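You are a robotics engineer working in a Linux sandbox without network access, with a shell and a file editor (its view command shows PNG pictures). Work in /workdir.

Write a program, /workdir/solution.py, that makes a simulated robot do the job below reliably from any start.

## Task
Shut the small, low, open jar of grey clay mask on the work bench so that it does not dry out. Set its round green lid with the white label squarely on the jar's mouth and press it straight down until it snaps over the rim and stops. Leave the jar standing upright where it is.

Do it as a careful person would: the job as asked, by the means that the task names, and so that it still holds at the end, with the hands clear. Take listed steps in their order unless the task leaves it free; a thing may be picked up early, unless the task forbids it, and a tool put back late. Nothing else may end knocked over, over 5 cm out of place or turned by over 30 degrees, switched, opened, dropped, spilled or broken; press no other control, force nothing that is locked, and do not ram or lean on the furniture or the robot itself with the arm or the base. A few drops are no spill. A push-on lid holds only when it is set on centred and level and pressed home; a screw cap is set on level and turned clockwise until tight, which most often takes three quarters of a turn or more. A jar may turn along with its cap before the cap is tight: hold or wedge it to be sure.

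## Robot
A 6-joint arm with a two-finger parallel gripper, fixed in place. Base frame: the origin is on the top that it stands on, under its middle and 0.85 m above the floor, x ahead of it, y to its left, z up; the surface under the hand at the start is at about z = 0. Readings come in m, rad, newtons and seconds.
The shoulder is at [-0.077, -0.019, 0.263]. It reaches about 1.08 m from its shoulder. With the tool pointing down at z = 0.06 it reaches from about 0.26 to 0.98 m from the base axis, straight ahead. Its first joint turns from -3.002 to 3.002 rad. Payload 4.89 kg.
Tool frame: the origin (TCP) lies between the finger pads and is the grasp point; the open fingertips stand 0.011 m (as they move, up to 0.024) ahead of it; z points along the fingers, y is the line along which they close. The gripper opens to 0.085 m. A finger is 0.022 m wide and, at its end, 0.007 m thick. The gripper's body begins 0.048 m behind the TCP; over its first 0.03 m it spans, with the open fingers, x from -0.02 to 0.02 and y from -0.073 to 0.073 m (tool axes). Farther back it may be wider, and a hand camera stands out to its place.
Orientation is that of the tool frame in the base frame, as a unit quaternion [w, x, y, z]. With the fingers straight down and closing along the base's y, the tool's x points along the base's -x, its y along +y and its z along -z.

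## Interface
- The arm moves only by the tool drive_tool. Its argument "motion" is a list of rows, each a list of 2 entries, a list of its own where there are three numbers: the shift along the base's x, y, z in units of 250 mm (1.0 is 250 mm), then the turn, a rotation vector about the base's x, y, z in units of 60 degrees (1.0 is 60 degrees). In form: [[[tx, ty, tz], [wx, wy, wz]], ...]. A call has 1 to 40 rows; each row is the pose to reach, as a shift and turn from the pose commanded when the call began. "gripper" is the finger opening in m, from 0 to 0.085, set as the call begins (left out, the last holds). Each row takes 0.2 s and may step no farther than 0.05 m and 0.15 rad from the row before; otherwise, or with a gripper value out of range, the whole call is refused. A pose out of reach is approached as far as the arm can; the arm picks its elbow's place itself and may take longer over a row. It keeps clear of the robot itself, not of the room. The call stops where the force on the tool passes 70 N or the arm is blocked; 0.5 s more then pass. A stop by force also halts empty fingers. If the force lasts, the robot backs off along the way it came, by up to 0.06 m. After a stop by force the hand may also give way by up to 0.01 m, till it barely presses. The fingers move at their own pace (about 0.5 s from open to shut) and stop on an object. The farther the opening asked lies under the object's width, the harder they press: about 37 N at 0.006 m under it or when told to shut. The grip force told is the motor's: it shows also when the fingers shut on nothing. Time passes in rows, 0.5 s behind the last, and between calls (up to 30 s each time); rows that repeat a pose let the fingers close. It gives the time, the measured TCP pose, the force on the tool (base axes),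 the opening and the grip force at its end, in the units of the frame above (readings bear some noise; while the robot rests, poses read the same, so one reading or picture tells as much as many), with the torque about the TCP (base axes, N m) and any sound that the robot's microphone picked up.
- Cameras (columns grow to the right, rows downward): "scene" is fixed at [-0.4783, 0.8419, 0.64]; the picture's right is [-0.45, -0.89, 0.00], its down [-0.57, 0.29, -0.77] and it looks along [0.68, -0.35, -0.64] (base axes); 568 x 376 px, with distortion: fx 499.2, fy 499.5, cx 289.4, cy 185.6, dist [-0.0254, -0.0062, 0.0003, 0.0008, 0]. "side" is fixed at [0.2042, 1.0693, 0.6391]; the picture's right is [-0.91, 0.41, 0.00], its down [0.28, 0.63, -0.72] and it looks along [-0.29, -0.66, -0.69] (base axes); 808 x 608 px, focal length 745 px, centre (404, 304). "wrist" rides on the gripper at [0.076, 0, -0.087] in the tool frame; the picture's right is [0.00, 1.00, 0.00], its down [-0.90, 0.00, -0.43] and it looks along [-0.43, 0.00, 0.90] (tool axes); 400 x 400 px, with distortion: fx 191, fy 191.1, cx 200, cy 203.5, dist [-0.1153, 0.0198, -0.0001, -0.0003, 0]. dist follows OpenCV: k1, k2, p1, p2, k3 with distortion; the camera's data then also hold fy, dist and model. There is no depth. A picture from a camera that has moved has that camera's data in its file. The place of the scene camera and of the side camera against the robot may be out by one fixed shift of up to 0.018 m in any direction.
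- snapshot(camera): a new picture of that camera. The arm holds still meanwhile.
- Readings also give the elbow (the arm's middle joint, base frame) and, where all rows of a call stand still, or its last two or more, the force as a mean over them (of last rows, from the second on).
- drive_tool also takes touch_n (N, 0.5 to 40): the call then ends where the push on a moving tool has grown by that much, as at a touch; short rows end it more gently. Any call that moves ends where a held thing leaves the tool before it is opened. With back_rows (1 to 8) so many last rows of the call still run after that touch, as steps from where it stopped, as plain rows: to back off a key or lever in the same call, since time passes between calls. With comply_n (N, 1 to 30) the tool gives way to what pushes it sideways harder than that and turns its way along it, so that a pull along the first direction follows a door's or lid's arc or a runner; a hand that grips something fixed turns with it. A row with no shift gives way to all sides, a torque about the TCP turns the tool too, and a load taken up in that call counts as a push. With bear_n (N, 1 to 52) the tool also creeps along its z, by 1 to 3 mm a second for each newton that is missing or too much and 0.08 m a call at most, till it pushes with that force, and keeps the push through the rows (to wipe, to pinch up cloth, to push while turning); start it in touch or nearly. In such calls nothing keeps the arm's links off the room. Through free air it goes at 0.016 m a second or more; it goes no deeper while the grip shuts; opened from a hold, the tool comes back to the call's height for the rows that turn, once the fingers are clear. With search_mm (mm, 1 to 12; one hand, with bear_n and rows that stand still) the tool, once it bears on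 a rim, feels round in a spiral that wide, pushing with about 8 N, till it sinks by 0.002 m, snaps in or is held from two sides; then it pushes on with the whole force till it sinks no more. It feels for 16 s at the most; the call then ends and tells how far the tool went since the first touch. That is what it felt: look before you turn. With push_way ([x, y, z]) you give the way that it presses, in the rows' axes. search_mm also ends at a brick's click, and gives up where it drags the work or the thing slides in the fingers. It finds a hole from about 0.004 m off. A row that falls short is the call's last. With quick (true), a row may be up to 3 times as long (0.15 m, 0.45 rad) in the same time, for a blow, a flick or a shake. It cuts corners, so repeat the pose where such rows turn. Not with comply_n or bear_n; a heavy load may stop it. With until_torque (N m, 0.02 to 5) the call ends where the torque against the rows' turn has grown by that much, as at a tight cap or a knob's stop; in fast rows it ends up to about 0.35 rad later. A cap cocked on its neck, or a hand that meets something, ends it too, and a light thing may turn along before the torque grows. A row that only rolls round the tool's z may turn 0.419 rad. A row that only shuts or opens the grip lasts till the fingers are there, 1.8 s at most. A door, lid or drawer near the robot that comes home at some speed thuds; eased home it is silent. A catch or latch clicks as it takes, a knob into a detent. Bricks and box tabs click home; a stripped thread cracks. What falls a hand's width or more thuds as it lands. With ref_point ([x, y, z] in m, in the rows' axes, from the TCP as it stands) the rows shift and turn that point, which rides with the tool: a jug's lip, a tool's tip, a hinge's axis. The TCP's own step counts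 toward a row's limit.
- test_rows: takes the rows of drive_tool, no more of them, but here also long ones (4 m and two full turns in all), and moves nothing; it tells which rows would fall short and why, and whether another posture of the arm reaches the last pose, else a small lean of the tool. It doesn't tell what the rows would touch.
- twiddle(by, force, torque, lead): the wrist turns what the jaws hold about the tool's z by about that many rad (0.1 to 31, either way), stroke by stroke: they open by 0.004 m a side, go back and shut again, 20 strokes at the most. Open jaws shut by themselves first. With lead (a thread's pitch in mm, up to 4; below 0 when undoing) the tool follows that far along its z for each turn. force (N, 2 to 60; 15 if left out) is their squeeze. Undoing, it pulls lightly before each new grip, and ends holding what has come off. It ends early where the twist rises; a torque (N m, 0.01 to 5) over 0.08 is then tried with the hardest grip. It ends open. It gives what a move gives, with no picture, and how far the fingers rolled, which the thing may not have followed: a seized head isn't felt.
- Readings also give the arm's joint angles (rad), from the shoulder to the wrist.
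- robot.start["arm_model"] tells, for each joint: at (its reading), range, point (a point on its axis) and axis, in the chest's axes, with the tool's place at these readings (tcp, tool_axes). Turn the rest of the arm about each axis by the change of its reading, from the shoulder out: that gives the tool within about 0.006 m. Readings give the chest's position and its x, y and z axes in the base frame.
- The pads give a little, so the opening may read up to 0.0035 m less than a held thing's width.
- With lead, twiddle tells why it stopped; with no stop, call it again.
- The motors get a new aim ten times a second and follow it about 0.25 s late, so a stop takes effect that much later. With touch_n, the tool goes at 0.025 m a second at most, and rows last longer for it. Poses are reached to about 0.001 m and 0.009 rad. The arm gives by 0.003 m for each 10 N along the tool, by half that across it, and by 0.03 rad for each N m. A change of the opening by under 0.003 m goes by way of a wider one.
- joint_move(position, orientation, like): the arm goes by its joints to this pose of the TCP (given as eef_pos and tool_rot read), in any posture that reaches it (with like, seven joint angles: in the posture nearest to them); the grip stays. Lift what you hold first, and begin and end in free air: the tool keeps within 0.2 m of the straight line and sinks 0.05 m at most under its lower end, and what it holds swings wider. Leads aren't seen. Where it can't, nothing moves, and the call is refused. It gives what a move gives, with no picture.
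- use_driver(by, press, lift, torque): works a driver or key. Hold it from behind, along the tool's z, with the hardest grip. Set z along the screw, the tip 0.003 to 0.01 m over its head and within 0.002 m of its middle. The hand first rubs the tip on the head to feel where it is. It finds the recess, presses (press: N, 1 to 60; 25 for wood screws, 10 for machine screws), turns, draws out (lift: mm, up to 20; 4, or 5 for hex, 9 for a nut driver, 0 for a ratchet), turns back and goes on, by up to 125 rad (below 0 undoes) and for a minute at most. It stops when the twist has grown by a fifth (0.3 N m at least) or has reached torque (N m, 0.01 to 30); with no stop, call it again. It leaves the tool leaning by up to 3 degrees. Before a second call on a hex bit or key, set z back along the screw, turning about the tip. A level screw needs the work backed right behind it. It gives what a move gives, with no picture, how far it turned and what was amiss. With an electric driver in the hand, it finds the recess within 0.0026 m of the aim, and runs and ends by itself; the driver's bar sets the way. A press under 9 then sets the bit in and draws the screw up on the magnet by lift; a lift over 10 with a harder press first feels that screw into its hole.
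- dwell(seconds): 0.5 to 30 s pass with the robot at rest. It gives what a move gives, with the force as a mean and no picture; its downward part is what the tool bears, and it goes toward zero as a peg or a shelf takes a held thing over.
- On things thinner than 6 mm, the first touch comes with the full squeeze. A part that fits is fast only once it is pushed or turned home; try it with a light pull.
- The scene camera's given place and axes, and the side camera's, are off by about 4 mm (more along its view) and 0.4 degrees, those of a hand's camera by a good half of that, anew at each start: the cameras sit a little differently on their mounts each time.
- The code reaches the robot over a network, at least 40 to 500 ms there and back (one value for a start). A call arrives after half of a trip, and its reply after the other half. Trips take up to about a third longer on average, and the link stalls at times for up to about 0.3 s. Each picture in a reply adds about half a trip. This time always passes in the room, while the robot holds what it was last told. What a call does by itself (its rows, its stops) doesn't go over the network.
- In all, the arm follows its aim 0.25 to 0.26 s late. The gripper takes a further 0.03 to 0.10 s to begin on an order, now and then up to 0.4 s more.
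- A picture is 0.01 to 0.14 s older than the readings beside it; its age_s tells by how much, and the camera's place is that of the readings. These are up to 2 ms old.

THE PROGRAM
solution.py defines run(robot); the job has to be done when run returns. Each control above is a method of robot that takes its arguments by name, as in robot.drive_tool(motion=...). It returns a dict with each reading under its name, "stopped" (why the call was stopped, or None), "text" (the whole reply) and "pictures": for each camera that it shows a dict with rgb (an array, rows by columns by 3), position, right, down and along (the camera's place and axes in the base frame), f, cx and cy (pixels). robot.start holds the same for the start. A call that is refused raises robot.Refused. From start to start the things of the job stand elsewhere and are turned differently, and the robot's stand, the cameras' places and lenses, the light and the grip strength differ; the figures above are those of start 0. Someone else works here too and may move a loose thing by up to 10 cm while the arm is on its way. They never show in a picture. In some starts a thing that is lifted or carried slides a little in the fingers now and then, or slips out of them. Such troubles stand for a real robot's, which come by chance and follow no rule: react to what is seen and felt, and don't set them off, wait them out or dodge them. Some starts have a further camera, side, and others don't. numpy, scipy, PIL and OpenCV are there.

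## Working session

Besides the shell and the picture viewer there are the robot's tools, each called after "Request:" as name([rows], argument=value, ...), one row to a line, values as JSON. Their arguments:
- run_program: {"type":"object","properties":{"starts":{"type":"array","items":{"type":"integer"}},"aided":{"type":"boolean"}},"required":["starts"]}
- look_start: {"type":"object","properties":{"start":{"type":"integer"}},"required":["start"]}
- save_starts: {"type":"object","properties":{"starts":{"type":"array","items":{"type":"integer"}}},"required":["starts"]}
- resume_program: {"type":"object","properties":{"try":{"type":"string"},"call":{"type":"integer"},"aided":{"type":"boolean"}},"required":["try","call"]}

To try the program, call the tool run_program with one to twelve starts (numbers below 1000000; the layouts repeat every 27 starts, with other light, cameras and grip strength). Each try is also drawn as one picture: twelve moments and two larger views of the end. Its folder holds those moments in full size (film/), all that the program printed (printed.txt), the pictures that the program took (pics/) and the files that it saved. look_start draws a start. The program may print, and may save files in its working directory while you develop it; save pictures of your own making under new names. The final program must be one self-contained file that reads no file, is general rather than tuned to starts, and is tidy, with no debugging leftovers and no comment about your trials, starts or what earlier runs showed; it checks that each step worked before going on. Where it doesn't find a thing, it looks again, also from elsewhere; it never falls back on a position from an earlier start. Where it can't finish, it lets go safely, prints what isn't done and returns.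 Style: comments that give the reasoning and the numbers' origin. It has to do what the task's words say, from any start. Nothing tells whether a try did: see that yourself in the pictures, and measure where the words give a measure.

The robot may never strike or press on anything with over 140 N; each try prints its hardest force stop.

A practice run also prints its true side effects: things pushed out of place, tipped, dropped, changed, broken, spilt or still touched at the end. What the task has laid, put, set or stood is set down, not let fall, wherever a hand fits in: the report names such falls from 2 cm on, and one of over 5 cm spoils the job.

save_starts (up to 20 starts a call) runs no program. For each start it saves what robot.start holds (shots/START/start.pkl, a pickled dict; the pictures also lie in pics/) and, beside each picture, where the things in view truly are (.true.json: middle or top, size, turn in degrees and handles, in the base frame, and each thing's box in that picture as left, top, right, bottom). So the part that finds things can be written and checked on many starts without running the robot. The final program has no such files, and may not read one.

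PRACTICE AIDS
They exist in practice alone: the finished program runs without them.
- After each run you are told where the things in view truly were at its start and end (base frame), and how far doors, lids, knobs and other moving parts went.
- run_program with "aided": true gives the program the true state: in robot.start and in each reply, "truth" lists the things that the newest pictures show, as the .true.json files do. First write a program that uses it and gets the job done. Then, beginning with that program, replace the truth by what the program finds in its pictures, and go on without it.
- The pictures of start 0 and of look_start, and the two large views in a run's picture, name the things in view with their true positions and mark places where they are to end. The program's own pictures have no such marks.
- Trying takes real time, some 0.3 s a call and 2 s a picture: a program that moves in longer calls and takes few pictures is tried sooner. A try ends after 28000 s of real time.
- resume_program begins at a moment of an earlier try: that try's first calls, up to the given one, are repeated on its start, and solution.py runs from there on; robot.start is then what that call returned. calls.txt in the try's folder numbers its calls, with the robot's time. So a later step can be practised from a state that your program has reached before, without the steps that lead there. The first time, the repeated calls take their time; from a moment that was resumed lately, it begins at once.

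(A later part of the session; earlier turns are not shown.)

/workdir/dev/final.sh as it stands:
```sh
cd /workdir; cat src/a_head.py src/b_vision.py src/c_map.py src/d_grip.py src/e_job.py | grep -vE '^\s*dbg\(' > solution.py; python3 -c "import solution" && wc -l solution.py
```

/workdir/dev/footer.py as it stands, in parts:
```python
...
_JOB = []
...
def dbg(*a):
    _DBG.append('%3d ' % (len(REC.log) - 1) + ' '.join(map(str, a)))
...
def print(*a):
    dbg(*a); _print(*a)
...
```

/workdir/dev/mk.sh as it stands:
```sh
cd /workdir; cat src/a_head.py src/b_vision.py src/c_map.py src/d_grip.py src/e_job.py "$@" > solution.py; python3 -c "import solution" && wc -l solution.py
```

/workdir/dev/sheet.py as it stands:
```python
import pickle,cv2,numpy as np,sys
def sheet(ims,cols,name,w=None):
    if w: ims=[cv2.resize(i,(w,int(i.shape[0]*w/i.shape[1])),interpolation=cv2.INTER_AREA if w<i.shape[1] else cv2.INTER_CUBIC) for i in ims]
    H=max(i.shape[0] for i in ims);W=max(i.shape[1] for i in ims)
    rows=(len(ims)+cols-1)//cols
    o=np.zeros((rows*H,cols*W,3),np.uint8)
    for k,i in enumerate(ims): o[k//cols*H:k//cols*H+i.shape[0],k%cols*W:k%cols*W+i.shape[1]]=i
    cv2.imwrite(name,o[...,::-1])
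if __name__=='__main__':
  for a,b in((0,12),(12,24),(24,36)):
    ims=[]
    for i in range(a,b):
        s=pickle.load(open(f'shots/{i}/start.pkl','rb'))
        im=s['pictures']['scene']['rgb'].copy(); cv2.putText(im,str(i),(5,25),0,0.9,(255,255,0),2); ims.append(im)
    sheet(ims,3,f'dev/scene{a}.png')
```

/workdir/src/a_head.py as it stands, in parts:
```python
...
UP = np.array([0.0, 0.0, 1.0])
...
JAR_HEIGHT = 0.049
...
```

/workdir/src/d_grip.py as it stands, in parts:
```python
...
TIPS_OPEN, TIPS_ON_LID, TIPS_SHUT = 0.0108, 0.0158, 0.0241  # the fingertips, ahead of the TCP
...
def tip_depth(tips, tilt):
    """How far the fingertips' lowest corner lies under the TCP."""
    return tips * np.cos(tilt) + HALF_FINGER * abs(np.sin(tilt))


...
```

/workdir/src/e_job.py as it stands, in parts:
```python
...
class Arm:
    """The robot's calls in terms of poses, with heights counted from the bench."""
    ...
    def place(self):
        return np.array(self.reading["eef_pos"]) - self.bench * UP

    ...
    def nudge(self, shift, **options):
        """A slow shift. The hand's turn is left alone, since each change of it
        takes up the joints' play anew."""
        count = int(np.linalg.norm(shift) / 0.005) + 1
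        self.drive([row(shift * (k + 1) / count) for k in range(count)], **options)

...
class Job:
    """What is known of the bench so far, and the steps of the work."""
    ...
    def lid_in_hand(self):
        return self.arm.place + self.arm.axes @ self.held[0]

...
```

```bash
cd /workdir && sh dev/mk.sh dev/footer.py && cat > dev/pp.py <<'E'
import sys,cv2,numpy as np
sys.path.insert(0,'dev')
from sheet import sheet
d=sys.argv[1]
ims=[]
for n in sys.argv[2:]:
    im=cv2.imread(f'{d}/pics/{int(n):03d}_wrist.png')[...,::-1].copy()
    cv2.putText(im,n,(5,25),0,0.9,(255,255,0),2); ims.append(im)
sheet(ims,3,'dev/c.png',w=500)
E
python3 dev/pp.py runs/025_start6030 54 65 69 80 88 93
```

```text
1408 solution.py
```

View /workdir/dev/c.png

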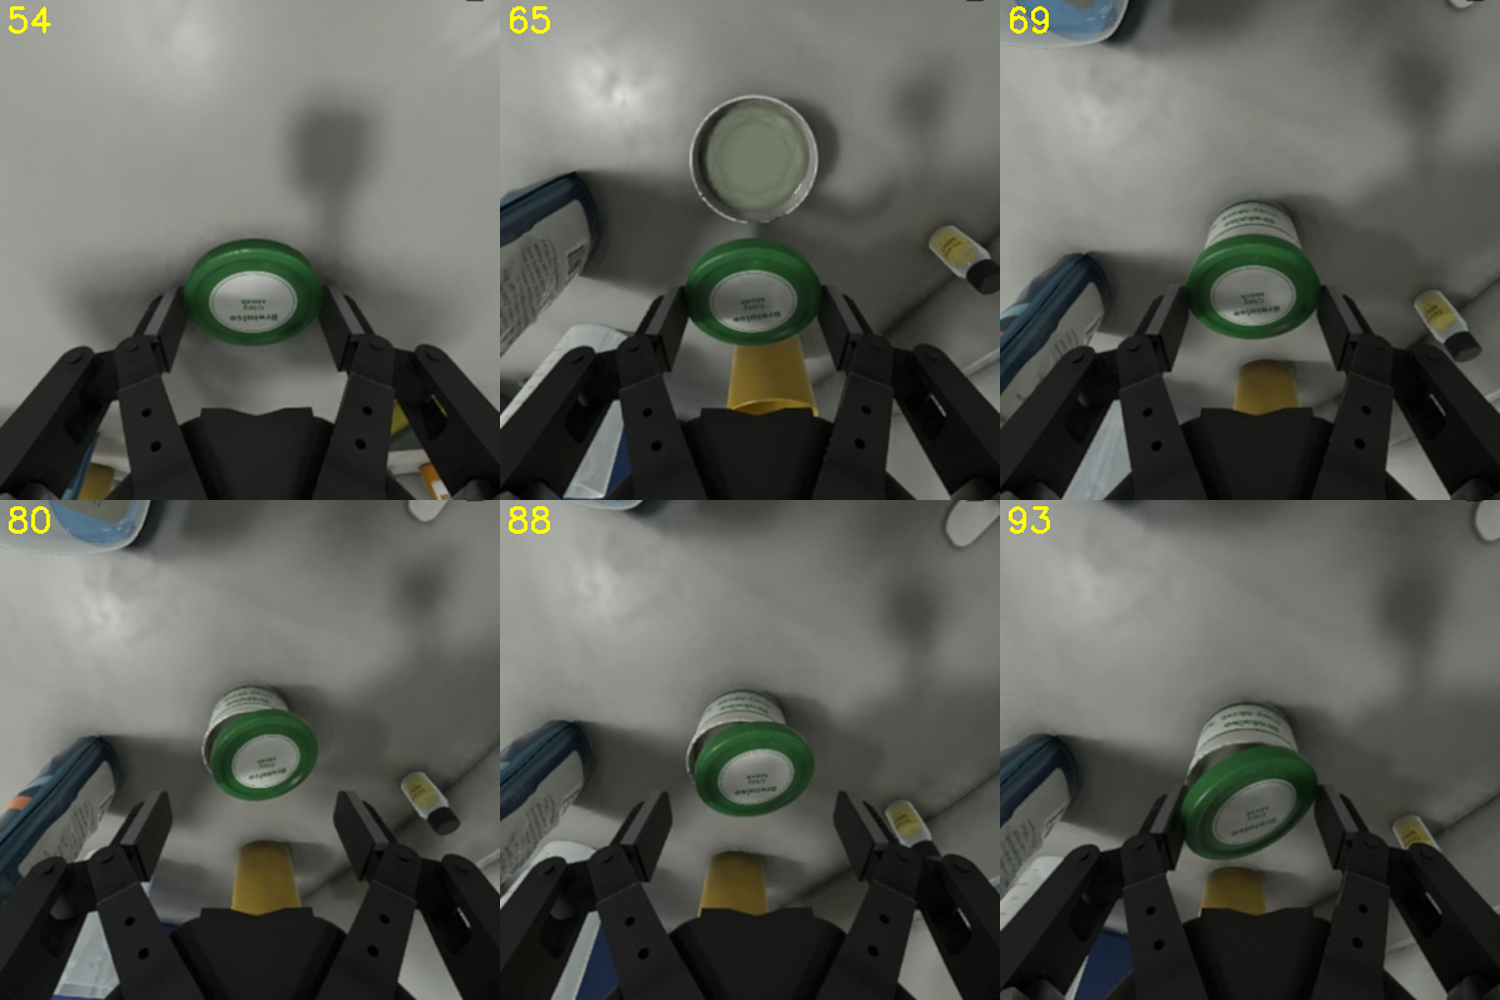

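Request:
run_program(starts=[6030,6004], aided=true)

```text
start 6030: the program ran to its end; ended at 118 s after 73 calls; force stops 0; side effects: none; picture: runs/026_start6030/film.png
truly, at the start (base frame, m): clay mask jar middle [0.371, 0.641, 0.025], turned -134.0 degrees; measuring jug middle [0.29, 0.33, 0.073], turned -120.0 degrees; open refill pouch middle [0.25, 0.52, 0.126], turned 82.0 degrees; plastic tumbler middle [0.47, 0.47, 0.046], turned -90.0 degrees; washing up bowl middle [0.4, 0.0, 0.075], turned -90.0 degrees; bottle brush middle [0.175, 0.0, 0.032], turned -88.0 degrees; spray nozzle middle [0.24, 0.702, 0.27], turned to 90.0 degrees (shut 0.0, open 90.0); trigger middle [0.24, 0.717, 0.238], turned to -0.0 degrees (shut 0.0, open 19.0)
truly, at the end (base frame, m): clay mask jar middle [0.372, 0.642, 0.025], turned -134.0 degrees; lid middle [0.372, 0.642, 0.048], turned -31.0 degrees; spray bottle middle [0.24, 0.75, 0.119], turned -90.0 degrees; open refill pouch middle [0.25, 0.52, 0.126], turned 82.0 degrees; vial cap middle [0.555, 0.65, 0.054], turned -90.0 degrees; oil vial middle [0.555, 0.65, 0.029], turned -90.0 degrees; trigger middle [0.24, 0.717, 0.238], turned to -0.0 degrees (shut 0.0, open 19.0); plastic tumbler middle [0.47, 0.47, 0.046], turned -90.0 degrees; spray nozzle middle [0.24, 0.702, 0.27], turned to 90.0 degrees (shut 0.0, open 90.0); spray head middle [0.24, 0.75, 0.149], turned -90.0 degrees; funnel middle [0.4, 0.87, 0.063], turned -90.0 degrees; measuring jug middle [0.29, 0.33, 0.073], turned -120.0 degrees; scouring sponge middle [0.21, 0.95, 0.015]; soap dish middle [0.53, 0.97, 0.012], turned -90.0 degrees
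truly, parts that move: spray nozzle turns from 0 (shut) to 90 (open) degrees: 90 at the start, 90 to 90 on the way, 90 at the end; trigger turns from 0 (shut) to 19 (open) degrees: -0 at the start, -0 to -0 on the way, -0 at the end; shower gel bottle flip lid turns from 0 (shut) to 150 (open) degrees: -0 at the start, -0 to -0 on the way, -0 at the end; junior shampoo bottle flip lid turns from 0 (shut) to 150 (open) degrees: -0 at the start, -0 to -0 on the way, -0 at the end; soap dispenser pump slides from 0 (shut) to 13 (open) mm: -0 at the start, -0 to -0 on the way, -0 at the end
The jar is shut.

start 6004: the program ran to its end; ended at 124 s after 76 calls; force stops 0; side effects: none; picture: runs/026_start6004/film.png
truly, at the start (base frame, m): clay mask jar middle [0.379, 0.522, 0.025], turned 78.0 degrees; spray nozzle middle [0.24, 0.702, 0.27], turned to 90.0 degrees (shut 0.0, open 90.0); trigger middle [0.24, 0.716, 0.238], turned to -0.0 degrees (shut 0.0, open 19.0); spray head middle [0.24, 0.749, 0.149], turned -90.0 degrees; open refill pouch middle [0.25, 0.52, 0.126], turned 82.0 degrees; spray bottle middle [0.24, 0.75, 0.119], turned -90.0 degrees; measuring jug middle [0.29, 0.33, 0.073], turned -120.0 degrees; lid middle [0.02, 0.77, 0.005], turned -90.0 degrees
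truly, at the end (base frame, m): clay mask jar middle [0.381, 0.522, 0.025], turned 78.0 degrees; lid middle [0.381, 0.522, 0.048], turned -107.0 degrees; plastic tumbler middle [0.47, 0.47, 0.046], turned -90.0 degrees; open refill pouch middle [0.25, 0.52, 0.126], turned 82.0 degrees; measuring jug middle [0.29, 0.33, 0.073], turned -120.0 degrees; vial cap middle [0.557, 0.65, 0.054], turned -90.0 degrees; oil vial middle [0.557, 0.65, 0.029], turned -90.0 degrees; spray bottle middle [0.24, 0.75, 0.119], turned -90.0 degrees; trigger middle [0.24, 0.716, 0.238], turned to -0.0 degrees (shut 0.0, open 19.0); spray nozzle middle [0.24, 0.702, 0.27], turned to 90.0 degrees (shut 0.0, open 90.0); spray head middle [0.24, 0.749, 0.149], turned -90.0 degrees; funnel middle [0.4, 0.87, 0.063], turned -90.0 degrees
truly, parts that move: spray nozzle turns from 0 (shut) to 90 (open) degrees: 90 at the start, 90 to 90 on the way, 90 at the end; trigger turns from 0 (shut) to 19 (open) degrees: -0 at the start, -0 to -0 on the way, -0 at the end; shower gel bottle flip lid turns from 0 (shut) to 150 (open) degrees: -0 at the start, -0 to -0 on the way, -0 at the end; junior shampoo bottle flip lid turns from 0 (shut) to 150 (open) degrees: -0 at the start, -0 to -0 on the way, -0 at the end
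The jar stands elsewhere now.
The jar is shut.
```

```bash
cd /workdir && cat runs/026_start6030/dbg.txt runs/026_start6004/dbg.txt; python3 - <<'E'
import pickle
L=pickle.load(open('runs/026_start6030/log.pkl','rb'))
for e in L[-6:]:
    print(e.get('call'), [t for t in (e.get('truth') or []) if 'lid' in str(t) or 'jar' in str(t)])
E
python3 dev/pp.py runs/025_start6030 97 105 115 137 201 221
```

```text
 31   mount [-1.3 -0.2 -1. ]
 35   tilt -10.0 [ 0.017  0.766  0.018  0.149 -0.09   4.168]
 35   leg [ 0.01  0.75  0.12  0.15 -0.09  4.17] 0.105
 46   bench 0.0002 lid z -0.0002 0.0712
 46   held [ 2.5  0.3 17.6] [-0.5  0. ]
 47   leg [ 0.12  0.84  0.13  0.07 -0.18  3.84] 0.034
 48   leg [ 0.22  0.91  0.15  0.09 -0.28  3.55] 0.034
 49   leg [ 0.39  0.91  0.2   0.27 -0.37  3.67] 0.032
 50   leg [ 0.39  0.82  0.19  0.28 -0.32  4.39] 0.031
 51   leg [ 0.37  0.71  0.14  0.24 -0.1   4.97] 0.033
 52   leg [0.35 0.69 0.1  0.16 0.08 5.16] 0.021
 54   held [ 2.4  0.4 18.7] [ 1.2 -3.3]
 54   rim r 31.9 n 96
 57   held [ 2.5  0.6 18.9] [-0.3 -0.5]
 59   touch True [-0.1 -0.1 44.3]
 60    # 60 snap None
 60   push [ 0.2  0.4 42.9] True
 68   top 0.0518 [-3.5, -4.4, 28.3] True
 72   lid [ 1.   0.3 43.9]
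 73 The jar is shut.
 30   mount [ 0.5 -0.2 -2.4]
 34   tilt 0.0 [0.017 0.769 0.016 0.    0.    5.518]
 34   leg [0.02 0.77 0.12 0.   0.   5.52] 0.069
 45   bench 0.0001 lid z 0.0003 0.0722
 45   held [-0.2 -0.7 16. ] [ 0.2 -0.3]
 46   leg [ 0.18  0.6   0.29 -0.06 -0.33  5.64] 0.035
 47   leg [ 0.27  0.54  0.33 -0.1  -0.39  5.7 ] 0.032
 48   leg [ 0.32  0.51  0.3  -0.05 -0.4   5.71] 0.032
 49   leg [ 0.36  0.49  0.21  0.05 -0.34  5.64] 0.033
 50   leg [ 0.37  0.53  0.12  0.03 -0.08  5.63] 0.033
 51   leg [0.34 0.55 0.09 0.   0.   5.49] 0.019
 53   held [ 0.  -0.8 16. ] [-0.2 -0.3]
 53   rim r 31.9 n 97
 53 The jar stands elsewhere now.
 53   leg [ 0.36  0.55  0.11  0.01 -0.01  5.52] 0.016
 54   leg [0.36 0.57 0.13 0.   0.   5.21] 0.021
 56   held [-0.3 -0.7 16. ] [ 0.1 -0. ]
 56   rim r 31.7 n 113
 59   held [-0.4 -0.6 16.1] [-0.  -0.5]
 61   touch True [ 0.2  0.5 47.9]
 62   lever [-0.3 -8.9] [ 0.7  0.7 44.1] [-1.9, 0.2, 8.9]
 63    # 63 snap None
 63   push [ 1.   0.6 43. ] True
 71   top 0.052 [-4.3, -4.9, 30.0] True
 75   lid [ 1.7  0.1 44. ]
 76 The jar is shut.
drive_tool [{'name': 'clay mask jar', 'centre': [0.372, 0.642, 0.024], 'size': [0.064, 0.064, 0.049], 'yaw': -134.0, 'tilt': 0, 'foot_top_z': [0.0, 0.049]}, {'name': 'lid', 'centre': [0.372, 0.642, 0.048], 'size': [0.072, 0.072, 0.01], 'yaw': -31.0, 'tilt': 0, 'foot_top_z': [0.043, 0.053]}]
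drive_tool [{'name': 'clay mask jar', 'centre': [0.372, 0.642, 0.025], 'size': [0.064, 0.064, 0.049], 'yaw': -134.0, 'tilt': 0, 'foot_top_z': [0.0, 0.049]}, {'name': 'lid', 'centre': [0.372, 0.642, 0.048], 'size': [0.072, 0.072, 0.01], 'yaw': -31.0, 'tilt': 0, 'foot_top_z': [0.044, 0.053]}]
drive_tool [{'name': 'clay mask jar', 'centre': [0.372, 0.642, 0.025], 'size': [0.064, 0.064, 0.049], 'yaw': -134.0, 'tilt': 0, 'foot_top_z': [0.0, 0.049]}, {'name': 'lid', 'centre': [0.372, 0.642, 0.048], 'size': [0.072, 0.072, 0.01], 'yaw': -31.0, 'tilt': 0, 'foot_top_z': [0.044, 0.053]}]
drive_tool [{'name': 'clay mask jar', 'centre': [0.372, 0.642, 0.025], 'size': [0.064, 0.064, 0.049], 'yaw': -134.0, 'tilt': 0, 'foot_top_z': [0.0, 0.049]}, {'name': 'lid', 'centre': [0.372, 0.642, 0.048], 'size': [0.072, 0.072, 0.01], 'yaw': -31.0, 'tilt': 0, 'foot_top_z': [0.044, 0.053]}]
snapshot [{'name': 'clay mask jar', 'centre': [0.372, 0.642, 0.025], 'size': [0.064, 0.064, 0.049], 'yaw': -134.0, 'tilt': 0, 'foot_top_z': [0.0, 0.049]}, {'name': 'lid', 'centre': [0.372, 0.642, 0.048], 'size': [0.072, 0.072, 0.01], 'yaw': -31.0, 'tilt': 0, 'foot_top_z': [0.044, 0.053]}]
drive_tool [{'name': 'clay mask jar', 'centre': [0.372, 0.642, 0.025], 'size': [0.064, 0.064, 0.049], 'yaw': -134.0, 'tilt': 0, 'foot_top_z': [0.0, 0.049]}, {'name': 'lid', 'centre': [0.372, 0.642, 0.048], 'size': [0.072, 0.072, 0.01], 'yaw': -31.0, 'tilt': 0, 'foot_top_z': [0.044, 0.053]}]
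```

View /workdir/dev/c.png

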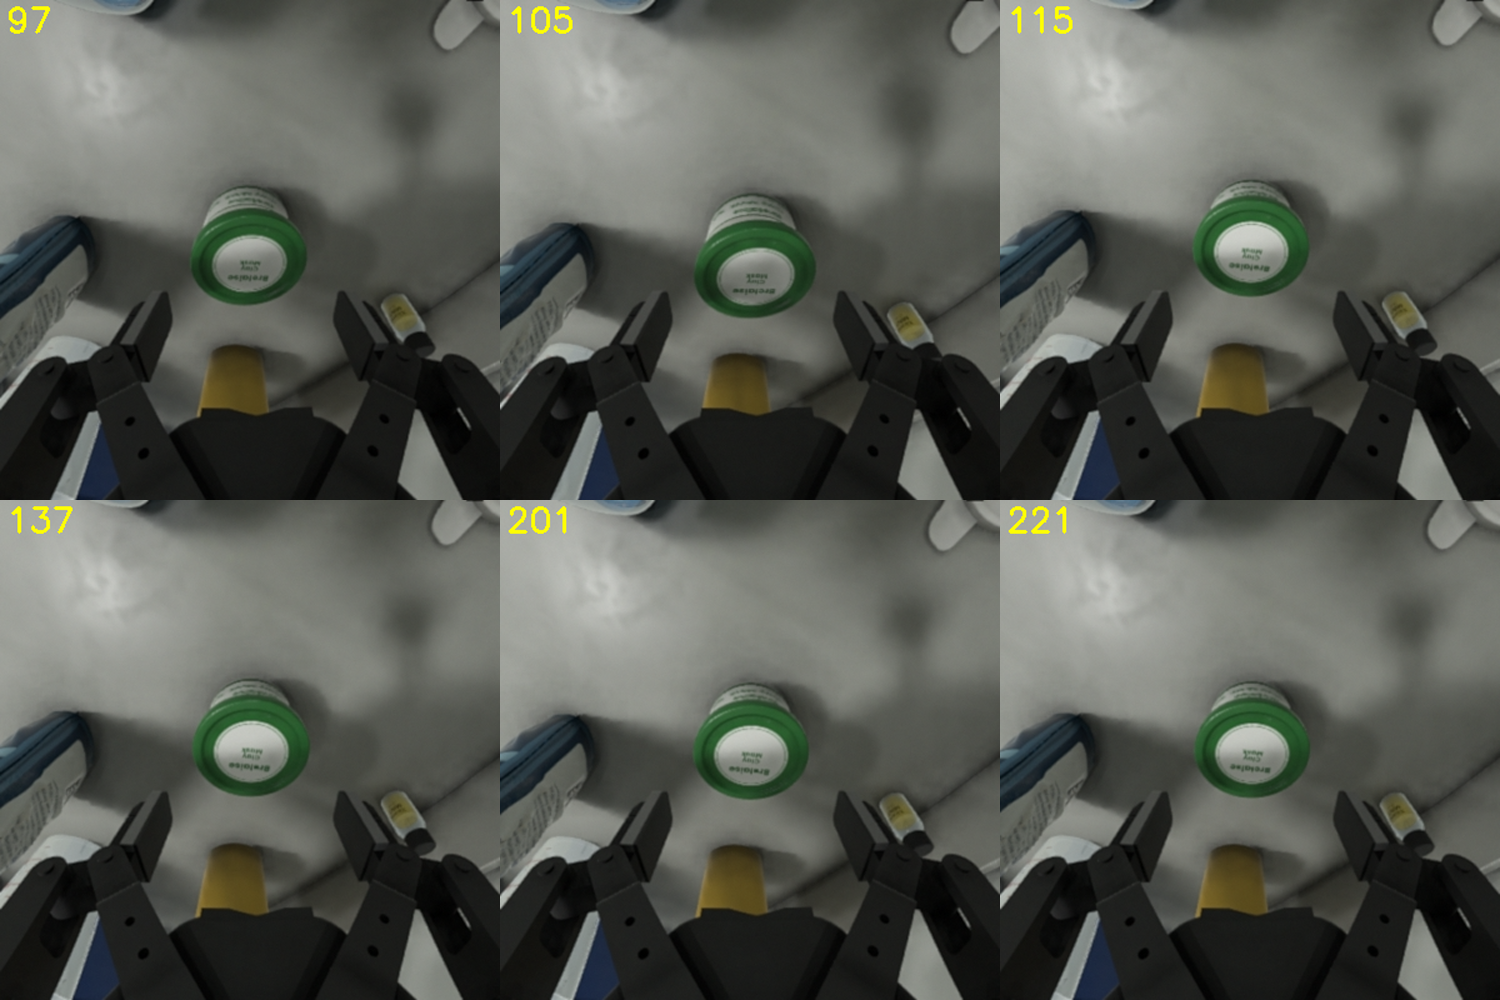

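```bash
cd /workdir && cat > solution.py <<'E'
import numpy as np
from scipy.spatial.transform import Rotation
def run(robot):
    s=robot.start
    print(s['text'][:900])
    R=Rotation.from_quat(np.roll(s['tool_rot'],-1)).as_matrix()
    print('axes z',R[:,2].round(3),'x',R[:,0].round(3),'y',R[:,1].round(3))
    r=robot.snapshot(camera='wrist')
    print([t for t in r.get('truth',[]) if t['name'] in('lid','clay mask jar')])
E
```

```text
(no output)
```

Request:
resume_program(try="025_start6030", call=62, aided=true)

```text
start 6030: the program ran to its end; ended at 101 s after 1 calls; force stops 0; side effects: cream jar/cap is still touched; picture: runs/027_start6030/film.png
truly, at the start (base frame, m): clay mask jar middle [0.371, 0.641, 0.025], turned -134.0 degrees; measuring jug middle [0.29, 0.33, 0.073], turned -120.0 degrees; open refill pouch middle [0.25, 0.52, 0.126], turned 82.0 degrees; plastic tumbler middle [0.47, 0.47, 0.046], turned -90.0 degrees; washing up bowl middle [0.4, 0.0, 0.075], turned -90.0 degrees; bottle brush middle [0.175, 0.0, 0.032], turned -88.0 degrees; spray nozzle middle [0.24, 0.702, 0.27], turned to 90.0 degrees (shut 0.0, open 90.0); trigger middle [0.24, 0.717, 0.238], turned to -0.0 degrees (shut 0.0, open 19.0)
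truly, at the end (base frame, m): clay mask jar middle [0.371, 0.641, 0.025], turned -134.0 degrees; lid middle [0.371, 0.642, 0.054], turned -144.0 degrees; spray bottle middle [0.24, 0.75, 0.119], turned -90.0 degrees; open refill pouch middle [0.25, 0.52, 0.126], turned 82.0 degrees; vial cap middle [0.555, 0.65, 0.054], turned -90.0 degrees; oil vial middle [0.555, 0.65, 0.029], turned -90.0 degrees; plastic tumbler middle [0.47, 0.47, 0.046], turned -90.0 degrees; trigger middle [0.24, 0.717, 0.238], turned to -0.0 degrees (shut 0.0, open 19.0); funnel middle [0.4, 0.87, 0.063], turned -90.0 degrees; spray nozzle middle [0.24, 0.702, 0.27], turned to 90.0 degrees (shut 0.0, open 90.0); spray head middle [0.24, 0.75, 0.149], turned -90.0 degrees; measuring jug middle [0.29, 0.33, 0.073], turned -120.0 degrees; scouring sponge middle [0.21, 0.95, 0.015]; soap dish middle [0.53, 0.97, 0.012], turned -90.0 degrees
truly, parts that move: spray nozzle turns from 0 (shut) to 90 (open) degrees: 90 at the start, 90 to 90 on the way, 90 at the end; trigger turns from 0 (shut) to 19 (open) degrees: -0 at the start, -0 to -0 on the way, -0 at the end
time: 100.5
eef_pos: [0.371, 0.6426, 0.0726]
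tool_rot: [0.076, 0.534, 0.841, -0.046]
contact_force: [0.2, -0.1, 0.1]
wrist_torque: [0.0, 0.01, -0.01]
opening: 0.0705
finger_force: 26.6
joint angles: [0.984, 0.826, 0.0, 1.375, 2.11, 1.724, 2.122]
elbow: [0.2272, 0.2655, 0.5495]
joints allow a turn about the tool's z of: [0.873, -5.061]
chest position: [0.0002, 0.0001, 0.2631]
chest axes: [[1.0, 0.0, 0.0], [0.0, 1.0, 0.0], [0.0, 0.0, 1.0]]
stopped in row 2: the force on the tool changed by as much as was asked; the commanded pose now lies on the row's line, as far along as the tool got
axes z [ 0.079 -0.158 -0.984] x [-0.418  0.891 -0.177] y [0.905 0.426 0.004]
[{'name': 'clay mask jar', 'centre': [0.371, 0.641, 0.025], 'size': [0.064, 0.064, 0.049], 'yaw': -134.0, 'tilt': 0, 'foot_top_z': [0.0, 0.049]}, {'name': 'lid', 'centre': [0.371, 0.642, 0.054], 'size': [0.072, 0.072, 0.01], 'yaw': -144.0, 'tilt': 0, 'foot_top_z': [0.049, 0.059]}]
```

Request:
resume_program(try="025_start6030", call=63, aided=true)

```text
start 6030: the program ran to its end; ended at 103 s after 1 calls; force stops 0; side effects: cream jar/cap is still touched; picture: runs/028_start6030/film.png
truly, at the start (base frame, m): clay mask jar middle [0.371, 0.641, 0.025], turned -134.0 degrees; measuring jug middle [0.29, 0.33, 0.073], turned -120.0 degrees; open refill pouch middle [0.25, 0.52, 0.126], turned 82.0 degrees; plastic tumbler middle [0.47, 0.47, 0.046], turned -90.0 degrees; washing up bowl middle [0.4, 0.0, 0.075], turned -90.0 degrees; bottle brush middle [0.175, 0.0, 0.032], turned -88.0 degrees; spray nozzle middle [0.24, 0.702, 0.27], turned to 90.0 degrees (shut 0.0, open 90.0); trigger middle [0.24, 0.717, 0.238], turned to -0.0 degrees (shut 0.0, open 19.0)
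truly, at the end (base frame, m): clay mask jar middle [0.371, 0.641, 0.025], turned -134.0 degrees; lid middle [0.371, 0.642, 0.053], turned -144.0 degrees; spray bottle middle [0.24, 0.75, 0.119], turned -90.0 degrees; open refill pouch middle [0.25, 0.52, 0.126], turned 82.0 degrees; vial cap middle [0.555, 0.65, 0.054], turned -90.0 degrees; oil vial middle [0.555, 0.65, 0.029], turned -90.0 degrees; plastic tumbler middle [0.47, 0.47, 0.046], turned -90.0 degrees; trigger middle [0.24, 0.717, 0.238], turned to -0.0 degrees (shut 0.0, open 19.0); funnel middle [0.4, 0.87, 0.063], turned -90.0 degrees; spray nozzle middle [0.24, 0.702, 0.27], turned to 90.0 degrees (shut 0.0, open 90.0); spray head middle [0.24, 0.75, 0.149], turned -90.0 degrees; measuring jug middle [0.29, 0.33, 0.073], turned -120.0 degrees; scouring sponge middle [0.21, 0.95, 0.015]; soap dish middle [0.53, 0.97, 0.012], turned -90.0 degrees
truly, parts that move: spray nozzle turns from 0 (shut) to 90 (open) degrees: 90 at the start, 90 to 90 on the way, 90 at the end; trigger turns from 0 (shut) to 19 (open) degrees: -0 at the start, -0 to -0 on the way, -0 at the end
time: 103.1
eef_pos: [0.3711, 0.6428, 0.0721]
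tool_rot: [0.073, 0.535, 0.841, -0.049]
contact_force: [-0.2, 0.3, 9.8]
mean force: [-0.56, -0.6, 9.25]
wrist_torque: [-0.15, 0.27, -0.02]
opening: 0.0705
finger_force: 26.5
joint angles: [0.983, 0.829, 0.0, 1.37, 2.105, 1.721, 2.122]
elbow: [0.2291, 0.267, 0.5488]
joints allow a turn about the tool's z of: [0.873, -5.061]
chest position: [0.0002, 0.0001, 0.2631]
chest axes: [[1.0, 0.0, 0.0001], [0.0, 1.0, 0.0002], [-0.0001, -0.0002, 1.0]]
axes z [ 0.07  -0.16  -0.985] x [-0.418  0.892 -0.175] y [ 0.906  0.423 -0.004]
[{'name': 'clay mask jar', 'centre': [0.371, 0.641, 0.025], 'size': [0.064, 0.064, 0.049], 'yaw': -134.0, 'tilt': 0, 'foot_top_z': [0.0, 0.049]}, {'name': 'lid', 'centre': [0.371, 0.642, 0.053], 'size': [0.072, 0.072, 0.01], 'yaw': -144.0, 'tilt': 1, 'foot_top_z': [0.048, 0.059]}]
```

Request:
resume_program(try="025_start6030", call=93, aided=true)

```text
start 6030: the program ran to its end; ended at 140 s after 1 calls; force stops 0; side effects: cream jar/cap is still touched; cream jar/cap does not stay where it was left; picture: runs/029_start6030/film.png
truly, at the start (base frame, m): clay mask jar middle [0.371, 0.641, 0.025], turned -134.0 degrees; measuring jug middle [0.29, 0.33, 0.073], turned -120.0 degrees; open refill pouch middle [0.25, 0.52, 0.126], turned 82.0 degrees; plastic tumbler middle [0.47, 0.47, 0.046], turned -90.0 degrees; washing up bowl middle [0.4, 0.0, 0.075], turned -90.0 degrees; bottle brush middle [0.175, 0.0, 0.032], turned -88.0 degrees; spray nozzle middle [0.24, 0.702, 0.27], turned to 90.0 degrees (shut 0.0, open 90.0); trigger middle [0.24, 0.717, 0.238], turned to -0.0 degrees (shut 0.0, open 19.0)
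truly, at the end (base frame, m): clay mask jar middle [0.381, 0.647, 0.025], turned -134.0 degrees; lid middle [0.342, 0.621, 0.03], turned -161.0 degrees; vial cap middle [0.555, 0.65, 0.054], turned -90.0 degrees; oil vial middle [0.555, 0.65, 0.029], turned -90.0 degrees; spray bottle middle [0.24, 0.75, 0.119], turned -90.0 degrees; open refill pouch middle [0.25, 0.52, 0.126], turned 82.0 degrees; plastic tumbler middle [0.47, 0.47, 0.046], turned -90.0 degrees; funnel middle [0.4, 0.87, 0.063], turned -90.0 degrees; trigger middle [0.24, 0.717, 0.238], turned to -0.0 degrees (shut 0.0, open 19.0); spray nozzle middle [0.24, 0.702, 0.27], turned to 90.0 degrees (shut 0.0, open 90.0); spray head middle [0.24, 0.75, 0.149], turned -90.0 degrees; measuring jug middle [0.29, 0.33, 0.073], turned -120.0 degrees; scouring sponge middle [0.21, 0.95, 0.015]; soap dish middle [0.53, 0.97, 0.012], turned -90.0 degrees
truly, parts that move: spray nozzle turns from 0 (shut) to 90 (open) degrees: 90 at the start, 90 to 90 on the way, 90 at the end; trigger turns from 0 (shut) to 19 (open) degrees: -0 at the start, -0 to -0 on the way, -0 at the end
time: 139.3
eef_pos: [0.3811, 0.6425, 0.04]
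tool_rot: [0.062, 0.467, 0.881, -0.047]
contact_force: [-3.2, -2.5, 45.9]
mean force: [-1.08, -0.39, 43.25]
wrist_torque: [-0.23, 1.14, 0.04]
opening: 0.0001
finger_force: 24.7
joint angles: [0.965, 0.878, 0.0, 1.377, 2.175, 1.705, 1.946]
elbow: [0.2411, 0.275, 0.5328]
joints allow a turn about the tool's z of: [1.047, -4.887]
chest position: [0.0001, -0.0001, 0.2631]
chest axes: [[1.0, 0.0, 0.0005], [0.0, 1.0, 0.001], [-0.0005, -0.001, 1.0]]
axes z [ 0.065 -0.141 -0.988] x [-0.556  0.817 -0.153] y [ 0.828  0.56  -0.025]
[{'name': 'clay mask jar', 'centre': [0.381, 0.647, 0.025], 'size': [0.064, 0.064, 0.049], 'yaw': -134.0, 'tilt': 1, 'foot_top_z': [-0.001, 0.05]}, {'name': 'lid', 'centre': [0.342, 0.621, 0.03], 'size': [0.072, 0.072, 0.01], 'yaw': -161.0, 'tilt': 50, 'foot_top_z': [-0.004, 0.065]}]
```

```bash
cd /workdir && cp solution.py dev/probe_start.py; for f in runs/*/dbg.txt; do if grep -B1 -E ' top ' $f | grep -q snap; then echo "== $f"; grep -E 'touch|lever|push|top|#|lid \[' $f | cut -c1-110; fi; done | tail -120; echo; grep -h ' top ' runs/*/dbg.txt | awk '{print $3, $NF}' | sort | uniq -c
```

```text
      5 0.0516 True
      3 0.0517 True
      9 0.0518 True
     13 0.0519 True
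     10 0.052 True
     10 0.0521 True
      1 0.0522 True
      6 0.0523 True
      2 0.0524 True
      1 0.0525 True
```

Request:
resume_program(try="025_start6030", call=93)

```text
start 6030: the program ran to its end; ended at 140 s after 1 calls; force stops 0; side effects: cream jar/cap is still touched; cream jar/cap does not stay where it was left; picture: runs/030_start6030/film.png
truly, at the start (base frame, m): clay mask jar middle [0.371, 0.641, 0.025], turned -134.0 degrees; measuring jug middle [0.29, 0.33, 0.073], turned -120.0 degrees; open refill pouch middle [0.25, 0.52, 0.126], turned 82.0 degrees; plastic tumbler middle [0.47, 0.47, 0.046], turned -90.0 degrees; washing up bowl middle [0.4, 0.0, 0.075], turned -90.0 degrees; bottle brush middle [0.175, 0.0, 0.032], turned -88.0 degrees; spray nozzle middle [0.24, 0.702, 0.27], turned to 90.0 degrees (shut 0.0, open 90.0); trigger middle [0.24, 0.717, 0.238], turned to -0.0 degrees (shut 0.0, open 19.0)
truly, at the end (base frame, m): clay mask jar middle [0.381, 0.647, 0.025], turned -134.0 degrees; lid middle [0.342, 0.621, 0.03], turned -161.0 degrees; vial cap middle [0.555, 0.65, 0.054], turned -90.0 degrees; oil vial middle [0.555, 0.65, 0.029], turned -90.0 degrees; spray bottle middle [0.24, 0.75, 0.119], turned -90.0 degrees; open refill pouch middle [0.25, 0.52, 0.126], turned 82.0 degrees; plastic tumbler middle [0.47, 0.47, 0.046], turned -90.0 degrees; funnel middle [0.4, 0.87, 0.063], turned -90.0 degrees; trigger middle [0.24, 0.717, 0.238], turned to -0.0 degrees (shut 0.0, open 19.0); spray nozzle middle [0.24, 0.702, 0.27], turned to 90.0 degrees (shut 0.0, open 90.0); spray head middle [0.24, 0.75, 0.149], turned -90.0 degrees; measuring jug middle [0.29, 0.33, 0.073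], turned -120.0 degrees; scouring sponge middle [0.21, 0.95, 0.015]; soap dish middle [0.53, 0.97, 0.012], turned -90.0 degrees
truly, parts that move: spray nozzle turns from 0 (shut) to 90 (open) degrees: 90 at the start, 90 to 90 on the way, 90 at the end; trigger turns from 0 (shut) to 19 (open) degrees: -0 at the start, -0 to -0 on the way, -0 at the end
time: 139.3
eef_pos: [0.3811, 0.6425, 0.04]
tool_rot: [0.062, 0.467, 0.881, -0.047]
contact_force: [-3.2, -2.5, 45.9]
mean force: [-1.08, -0.39, 43.25]
wrist_torque: [-0.23, 1.14, 0.04]
opening: 0.0001
finger_force: 24.7
joint angles: [0.965, 0.878, 0.0, 1.377, 2.175, 1.705, 1.946]
elbow: [0.2411, 0.275, 0.5328]
joints allow a turn about the tool's z of: [1.047, -4.887]
chest position: [0.0001, -0.0001, 0.2631]
chest axes: [[1.0, 0.0, 0.0005], [0.0, 1.0, 0.001], [-0.0005, -0.001, 1.0]]
axes z [ 0.065 -0.141 -0.988] x [-0.556  0.817 -0.153] y [ 0.828  0.56  -0.025]
[]
```

```bash
cd /workdir && sh dev/final.sh && md5sum solution.py
```

```text
1355 solution.py
4c70618678ebbbf606fc3d8c0f4fdd4b  solution.py
```

```bash
cd /workdir && cat > dev/nopush.py <<'E'

# ---- development only: let go of the lid unpushed, then press in steps
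def _truth(job, tag):
    r = job.arm.robot.snapshot(camera='wrist')
    dbg('  TRUTH', tag, [(t['centre'], t['tilt'], t['foot_top_z']) for t in r.get('truth', []) if t['name'] in ('lid', 'clay mask jar')])
def _push_on(self):
    self.arm.nudge((JAR_HEIGHT + 0.0008 - self.lid_in_hand[2]) * UP)
    return True
Job.push_on = _push_on
_pd = Arm.push_down
_first = []
def _push_down(self, force):
    job = _JOB[0]
    depth = tip_depth(TIPS_SHUT, job.tilt)
    if not _first:
        _first.append(1)
        dbg('  touch top', (self.place[2] - depth).round(4), self.reading['contact_force'], self.snapped)
        _truth(job, 'touch')
    _pd(self, force)
    _truth(job, force)
Arm.push_down = _push_down
_sl = Job.see_lid
def _see(self):
    m = _sl(self)
    if m[2] > 0.02:
        r = REC.log[-1]
        dbg('  seen', (m * 1000).round(1), [(t['centre'], t['tilt'], t['foot_top_z']) for t in r.get('truth', []) if t['name'] in ('lid', 'clay mask jar')])
    return m
Job.see_lid = _see
E
sh dev/mk.sh dev/footer.py dev/nopush.py
```

```text
1437 solution.py
```

Request:
run_program(starts=[6030,6003,6033,5026,5021,7003], aided=true)

```text
start 6030: the program ran to its end; ended at 304 s after 217 calls; force stops 0; side effects: none; picture: runs/031_start6030/film.png
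truly, at the start (base frame, m): clay mask jar middle [0.371, 0.641, 0.025], turned -134.0 degrees; measuring jug middle [0.29, 0.33, 0.073], turned -120.0 degrees; open refill pouch middle [0.25, 0.52, 0.126], turned 82.0 degrees; plastic tumbler middle [0.47, 0.47, 0.046], turned -90.0 degrees; washing up bowl middle [0.4, 0.0, 0.075], turned -90.0 degrees; bottle brush middle [0.175, 0.0, 0.032], turned -88.0 degrees; spray nozzle middle [0.24, 0.702, 0.27], turned to 90.0 degrees (shut 0.0, open 90.0); trigger middle [0.24, 0.717, 0.238], turned to -0.0 degrees (shut 0.0, open 19.0)
truly, at the end (base frame, m): clay mask jar middle [0.372, 0.644, 0.025], turned -135.0 degrees; lid middle [0.372, 0.645, 0.049], turned -145.0 degrees; spray bottle middle [0.24, 0.75, 0.119], turned -90.0 degrees; open refill pouch middle [0.25, 0.52, 0.126], turned 82.0 degrees; vial cap middle [0.555, 0.65, 0.054], turned -90.0 degrees; oil vial middle [0.555, 0.65, 0.029], turned -90.0 degrees; plastic tumbler middle [0.47, 0.47, 0.046], turned -90.0 degrees; trigger middle [0.24, 0.717, 0.238], turned to -0.0 degrees (shut 0.0, open 19.0); spray nozzle middle [0.24, 0.702, 0.27], turned to 90.0 degrees (shut 0.0, open 90.0); spray head middle [0.24, 0.75, 0.149], turned -90.0 degrees; funnel middle [0.4, 0.87, 0.063], turned -90.0 degrees; measuring jug middle [0.29, 0.33, 0.073], turned -120.0 degrees; scouring sponge middle [0.21, 0.95, 0.015]; soap dish middle [0.53, 0.97, 0.012], turned -90.0 degrees
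truly, parts that move: spray nozzle turns from 0 (shut) to 90 (open) degrees: 90 at the start, 90 to 90 on the way, 90 at the end; trigger turns from 0 (shut) to 19 (open) degrees: -0 at the start, -0 to -0 on the way, -0 at the end; shower gel bottle flip lid turns from 0 (shut) to 150 (open) degrees: -0 at the start, -0 to -0 on the way, -0 at the end; junior shampoo bottle flip lid turns from 0 (shut) to 150 (open) degrees: -0 at the start, -0 to -0 on the way, -0 at the end
Trouble: the lid has slipped out of the fingers.
Trouble: the lid is not home.
Trouble: the lid has snapped on, but it does not feel home.
Trouble: the lid has snapped on, but it does not feel home.
Trouble: the lid has snapped on, but it does not feel home.
Trouble: the lid has snapped on, but it does not feel home.
Trouble: the lid has snapped on, but it does not feel home.
Trouble: the lid has snapped on, but it does not feel home.
Not done: the lid is not pressed home on the jar.

start 6003: the program ran to its end; ended at 122 s after 73 calls; force stops 0; side effects: none; picture: runs/031_start6003/film.png
truly, at the start (base frame, m): clay mask jar middle [0.371, 0.641, 0.025], turned -134.0 degrees; measuring jug middle [0.29, 0.33, 0.073], turned -120.0 degrees; open refill pouch middle [0.25, 0.52, 0.126], turned 82.0 degrees; plastic tumbler middle [0.47, 0.47, 0.046], turned -90.0 degrees; spray nozzle middle [0.24, 0.702, 0.27], turned to 90.0 degrees (shut 0.0, open 90.0); washing up bowl middle [0.4, 0.0, 0.075], turned -90.0 degrees; trigger middle [0.24, 0.717, 0.238], turned to -0.0 degrees (shut 0.0, open 19.0); spray head middle [0.24, 0.75, 0.149], turned -90.0 degrees; bottle brush middle [0.175, 0.0, 0.032], turned -88.0 degrees; vial cap middle [0.555,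 0.65, 0.054], turned -90.0 degrees
truly, at the end (base frame, m): clay mask jar middle [0.372, 0.642, 0.025], turned -134.0 degrees; lid middle [0.372, 0.642, 0.048], turned -172.0 degrees; open refill pouch middle [0.25, 0.52, 0.126], turned 82.0 degrees; spray bottle middle [0.24, 0.75, 0.119], turned -90.0 degrees; vial cap middle [0.555, 0.65, 0.054], turned -90.0 degrees; trigger middle [0.24, 0.717, 0.238], turned to -0.0 degrees (shut 0.0, open 19.0); oil vial middle [0.555, 0.65, 0.029], turned -90.0 degrees; plastic tumbler middle [0.47, 0.47, 0.046], turned -90.0 degrees; spray nozzle middle [0.24, 0.702, 0.27], turned to 90.0 degrees (shut 0.0, open 90.0); spray head middle [0.24, 0.75, 0.149], turned -90.0 degrees; funnel middle [0.4, 0.87, 0.063], turned -90.0 degrees; measuring jug middle [0.29, 0.33, 0.073], turned -120.0 degrees; scouring sponge middle [0.21, 0.95, 0.015]; soap dish middle [0.53, 0.97, 0.012], turned -90.0 degrees
truly, parts that move: spray nozzle turns from 0 (shut) to 90 (open) degrees: 90 at the start, 90 to 90 on the way, 90 at the end; trigger turns from 0 (shut) to 19 (open) degrees: -0 at the start, -0 to -0 on the way, -0 at the end; shower gel bottle flip lid turns from 0 (shut) to 150 (open) degrees: -0 at the start, -0 to -0 on the way, -0 at the end; junior shampoo bottle flip lid turns from 0 (shut) to 150 (open) degrees: -0 at the start, -0 to -0 on the way, -0 at the end
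The jar is shut.

start 6033: the program ran to its end; ended at 131 s after 87 calls; force stops 0; side effects: none; picture: runs/031_start6033/film.png
truly, at the start (base frame, m): clay mask jar middle [0.159, 0.637, 0.025], turned -111.0 degrees; measuring jug middle [0.29, 0.43, 0.073], turned -120.0 degrees; open refill pouch middle [0.25, 0.62, 0.126], turned 82.0 degrees; washing up bowl middle [0.4, 0.1, 0.075], turned -90.0 degrees; plastic tumbler middle [0.47, 0.57, 0.046], turned -90.0 degrees; bottle brush middle [0.175, 0.1, 0.032], turned -88.0 degrees; vial cap middle [0.42, 0.689, 0.054], turned -90.0 degrees; oil vial middle [0.42, 0.689, 0.029], turned -90.0 degrees; spray nozzle middle [0.24, 0.802, 0.27], turned to 90.0 degrees (shut 0.0, open 90.0)
truly, at the end (base frame, m): clay mask jar middle [0.159, 0.637, 0.025], turned -111.0 degrees; open refill pouch middle [0.25, 0.62, 0.126], turned 82.0 degrees; lid middle [0.159, 0.637, 0.048], turned -106.0 degrees; spray nozzle middle [0.24, 0.802, 0.27], turned to 90.0 degrees (shut 0.0, open 90.0); trigger middle [0.24, 0.816, 0.238], turned to -0.0 degrees (shut 0.0, open 19.0); spray head middle [0.24, 0.849, 0.149], turned -90.0 degrees; spray bottle middle [0.24, 0.85, 0.119], turned -90.0 degrees; measuring jug middle [0.29, 0.43, 0.073], turned -120.0 degrees; vial cap middle [0.42, 0.689, 0.054], turned -90.0 degrees; oil vial middle [0.42, 0.689, 0.029], turned -90.0 degrees; middle bench drawer middle [0.072, 0.68, -0.138], slid to 0.0 (shut 0.0, open 0.34); plastic tumbler middle [0.47, 0.57, 0.046], turned -90.0 degrees
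truly, parts that move: spray nozzle turns from 0 (shut) to 90 (open) degrees: 90 at the start, 90 to 90 on the way, 90 at the end; trigger turns from 0 (shut) to 19 (open) degrees: -0 at the start, -0 to -0 on the way, -0 at the end; shower gel bottle flip lid turns from 0 (shut) to 150 (open) degrees: -0 at the start, -0 to -0 on the way, -0 at the end; middle bench drawer slides from 0 (shut) to 340 (open) mm: 0 at the start, 0 to 0 on the way, 0 at the end; left bench drawer slides from 0 (shut) to 340 (open) mm: 0 at the start, 0 to 0 on the way, 0 at the end
Trouble: the lid has slipped out of the fingers.
The jar is shut.

start 5026: the program ran to its end; ended at 278 s after 214 calls; force stops 0; side effects: none; picture: runs/031_start5026/film.png
truly, at the start (base frame, m): clay mask jar middle [-0.009, 0.555, 0.025], turned -155.0 degrees; open refill pouch middle [0.25, 0.62, 0.126], turned 82.0 degrees
truly, at the end (base frame, m): clay mask jar middle [-0.008, 0.557, 0.025], turned -155.0 degrees; lid middle [-0.008, 0.557, 0.049], turned -67.0 degrees; open refill pouch middle [0.25, 0.62, 0.126], turned 82.0 degrees; middle bench drawer middle [0.072, 0.68, -0.138], slid to 0.0 (shut 0.0, open 0.34); measuring jug middle [0.29, 0.43, 0.073], turned -120.0 degrees; spray bottle middle [0.24, 0.85, 0.119], turned -90.0 degrees; trigger middle [0.24, 0.816, 0.238], turned to -0.0 degrees (shut 0.0, open 19.0); spray nozzle middle [0.24, 0.802, 0.27], turned to 90.0 degrees (shut 0.0, open 90.0); spray head middle [0.24, 0.849, 0.149], turned -90.0 degrees
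truly, parts that move: spray nozzle turns from 0 (shut) to 90 (open) degrees: 90 at the start, 90 to 90 on the way, 90 at the end; trigger turns from 0 (shut) to 19 (open) degrees: -0 at the start, -0 to -0 on the way, -0 at the end; middle bench drawer slides from 0 (shut) to 340 (open) mm: 0 at the start, 0 to 0 on the way, 0 at the end; left bench drawer slides from 0 (shut) to 340 (open) mm: 0 at the start, 0 to 0 on the way, 0 at the end
Trouble: the lid has slipped out of the fingers.
Trouble: the lid is not home.
Trouble: the lid has snapped on, but it does not feel home.
Trouble: the lid has snapped on, but it does not feel home.
Trouble: the lid has snapped on, but it does not feel home.
Trouble: the lid has snapped on, but it does not feel home.
Trouble: the lid has snapped on, but it does not feel home.
Trouble: the lid has snapped on, but it does not feel home.
Not done: the lid is not pressed home on the jar.

start 5021: the program ran to its end; ended at 115 s after 70 calls; force stops 0; side effects: none; picture: runs/031_start5021/film.png
truly, at the start (base frame, m): clay mask jar middle [0.158, 0.588, 0.025], turned -121.0 degrees
truly, at the end (base frame, m): clay mask jar middle [0.157, 0.588, 0.025], turned -121.0 degrees; open refill pouch middle [0.25, 0.57, 0.126], turned 82.0 degrees; lid middle [0.157, 0.588, 0.048], turned -94.0 degrees; spray nozzle middle [0.24, 0.752, 0.27], turned to 90.0 degrees (shut 0.0, open 90.0); trigger middle [0.24, 0.767, 0.238], turned to -0.0 degrees (shut 0.0, open 19.0); spray head middle [0.24, 0.8, 0.149], turned -90.0 degrees; spray bottle middle [0.24, 0.8, 0.119], turned -90.0 degrees; measuring jug middle [0.29, 0.38, 0.073], turned -120.0 degrees; vial cap middle [0.363, 0.7, 0.054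], turned -90.0 degrees; oil vial middle [0.363, 0.7, 0.029], turned -90.0 degrees; middle bench drawer middle [0.071, 0.63, -0.138], slid to 0.0 (shut 0.0, open 0.34); plastic tumbler middle [0.47, 0.52, 0.046], turned -90.0 degrees
truly, parts that move: spray nozzle turns from 0 (shut) to 90 (open) degrees: 90 at the start, 90 to 90 on the way, 90 at the end; trigger turns from 0 (shut) to 19 (open) degrees: -0 at the start, -0 to -0 on the way, -0 at the end; shower gel bottle flip lid turns from 0 (shut) to 150 (open) degrees: -0 at the start, -0 to -0 on the way, -0 at the end; junior shampoo bottle flip lid turns from 0 (shut) to 150 (open) degrees: -0 at the start, -0 to -0 on the way, -0 at the end; middle bench drawer slides from 0 (shut) to 340 (open) mm: 0 at the start, 0 to 0 on the way, 0 at the end
The jar is shut.

start 7003: the program ran to its end; ended at 275 s after 214 calls; force stops 0; side effects: none; picture: runs/031_start7003/film.png
truly, at the start (base frame, m): clay mask jar middle [0.379, 0.522, 0.025], turned 78.0 degrees; open refill pouch middle [0.25, 0.52, 0.126], turned 82.0 degrees; spray nozzle middle [0.24, 0.702, 0.27], turned to 90.0 degrees (shut 0.0, open 90.0); trigger middle [0.24, 0.716, 0.238], turned to -0.0 degrees (shut 0.0, open 19.0); spray head middle [0.24, 0.749, 0.149], turned -90.0 degrees; lid middle [0.02, 0.77, 0.005], turned -90.0 degrees; measuring jug middle [0.29, 0.33, 0.073], turned -120.0 degrees; spray bottle middle [0.24, 0.75, 0.119], turned -90.0 degrees; middle bench drawer middle [0.072, 0.58, -0.138], slid to 0.0 (shut 0.0, open 0.34)
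truly, at the end (base frame, m): clay mask jar middle [0.382, 0.524, 0.025], turned 78.0 degrees; lid middle [0.382, 0.524, 0.049], turned -26.0 degrees; plastic tumbler middle [0.47, 0.47, 0.046], turned -90.0 degrees; open refill pouch middle [0.25, 0.52, 0.126], turned 82.0 degrees; measuring jug middle [0.29, 0.33, 0.073], turned -120.0 degrees; vial cap middle [0.557, 0.65, 0.054], turned -90.0 degrees; oil vial middle [0.557, 0.65, 0.029], turned -90.0 degrees; spray bottle middle [0.24, 0.75, 0.119], turned -90.0 degrees; trigger middle [0.24, 0.716, 0.238], turned to -0.0 degrees (shut 0.0, open 19.0); spray nozzle middle [0.24, 0.702, 0.27], turned to 90.0 degrees (shut 0.0, open 90.0); spray head middle [0.24, 0.749, 0.149], turned -90.0 degrees; funnel middle [0.4, 0.87, 0.063], turned -90.0 degrees; middle bench drawer middle [0.072, 0.58, -0.138], slid to 0.0 (shut 0.0, open 0.34)
truly, parts that move: spray nozzle turns from 0 (shut) to 90 (open) degrees: 90 at the start, 90 to 90 on the way, 90 at the end; trigger turns from 0 (shut) to 19 (open) degrees: -0 at the start, -0 to -0 on the way, -0 at the end; middle bench drawer slides from 0 (shut) to 340 (open) mm: 0 at the start, 0 to 0 on the way, 0 at the end; shower gel bottle flip lid turns from 0 (shut) to 150 (open) degrees: -0 at the start, -0 to -0 on the way, -0 at the end; junior shampoo bottle flip lid turns from 0 (shut) to 150 (open) degrees: -0 at the start, -0 to -0 on the way, -0 at the end
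Trouble: the lid has slipped out of the fingers.
Trouble: the lid has slipped out of the fingers.
Trouble: the lid is not home.
Trouble: the lid has snapped on, but it does not feel home.
Trouble: the lid has snapped on, but it does not feel home.
Trouble: the lid has snapped on, but it does not feel home.
Trouble: the lid has snapped on, but it does not feel home.
Trouble: the lid has snapped on, but it does not feel home.
Not done: the lid is not pressed home on the jar.
```

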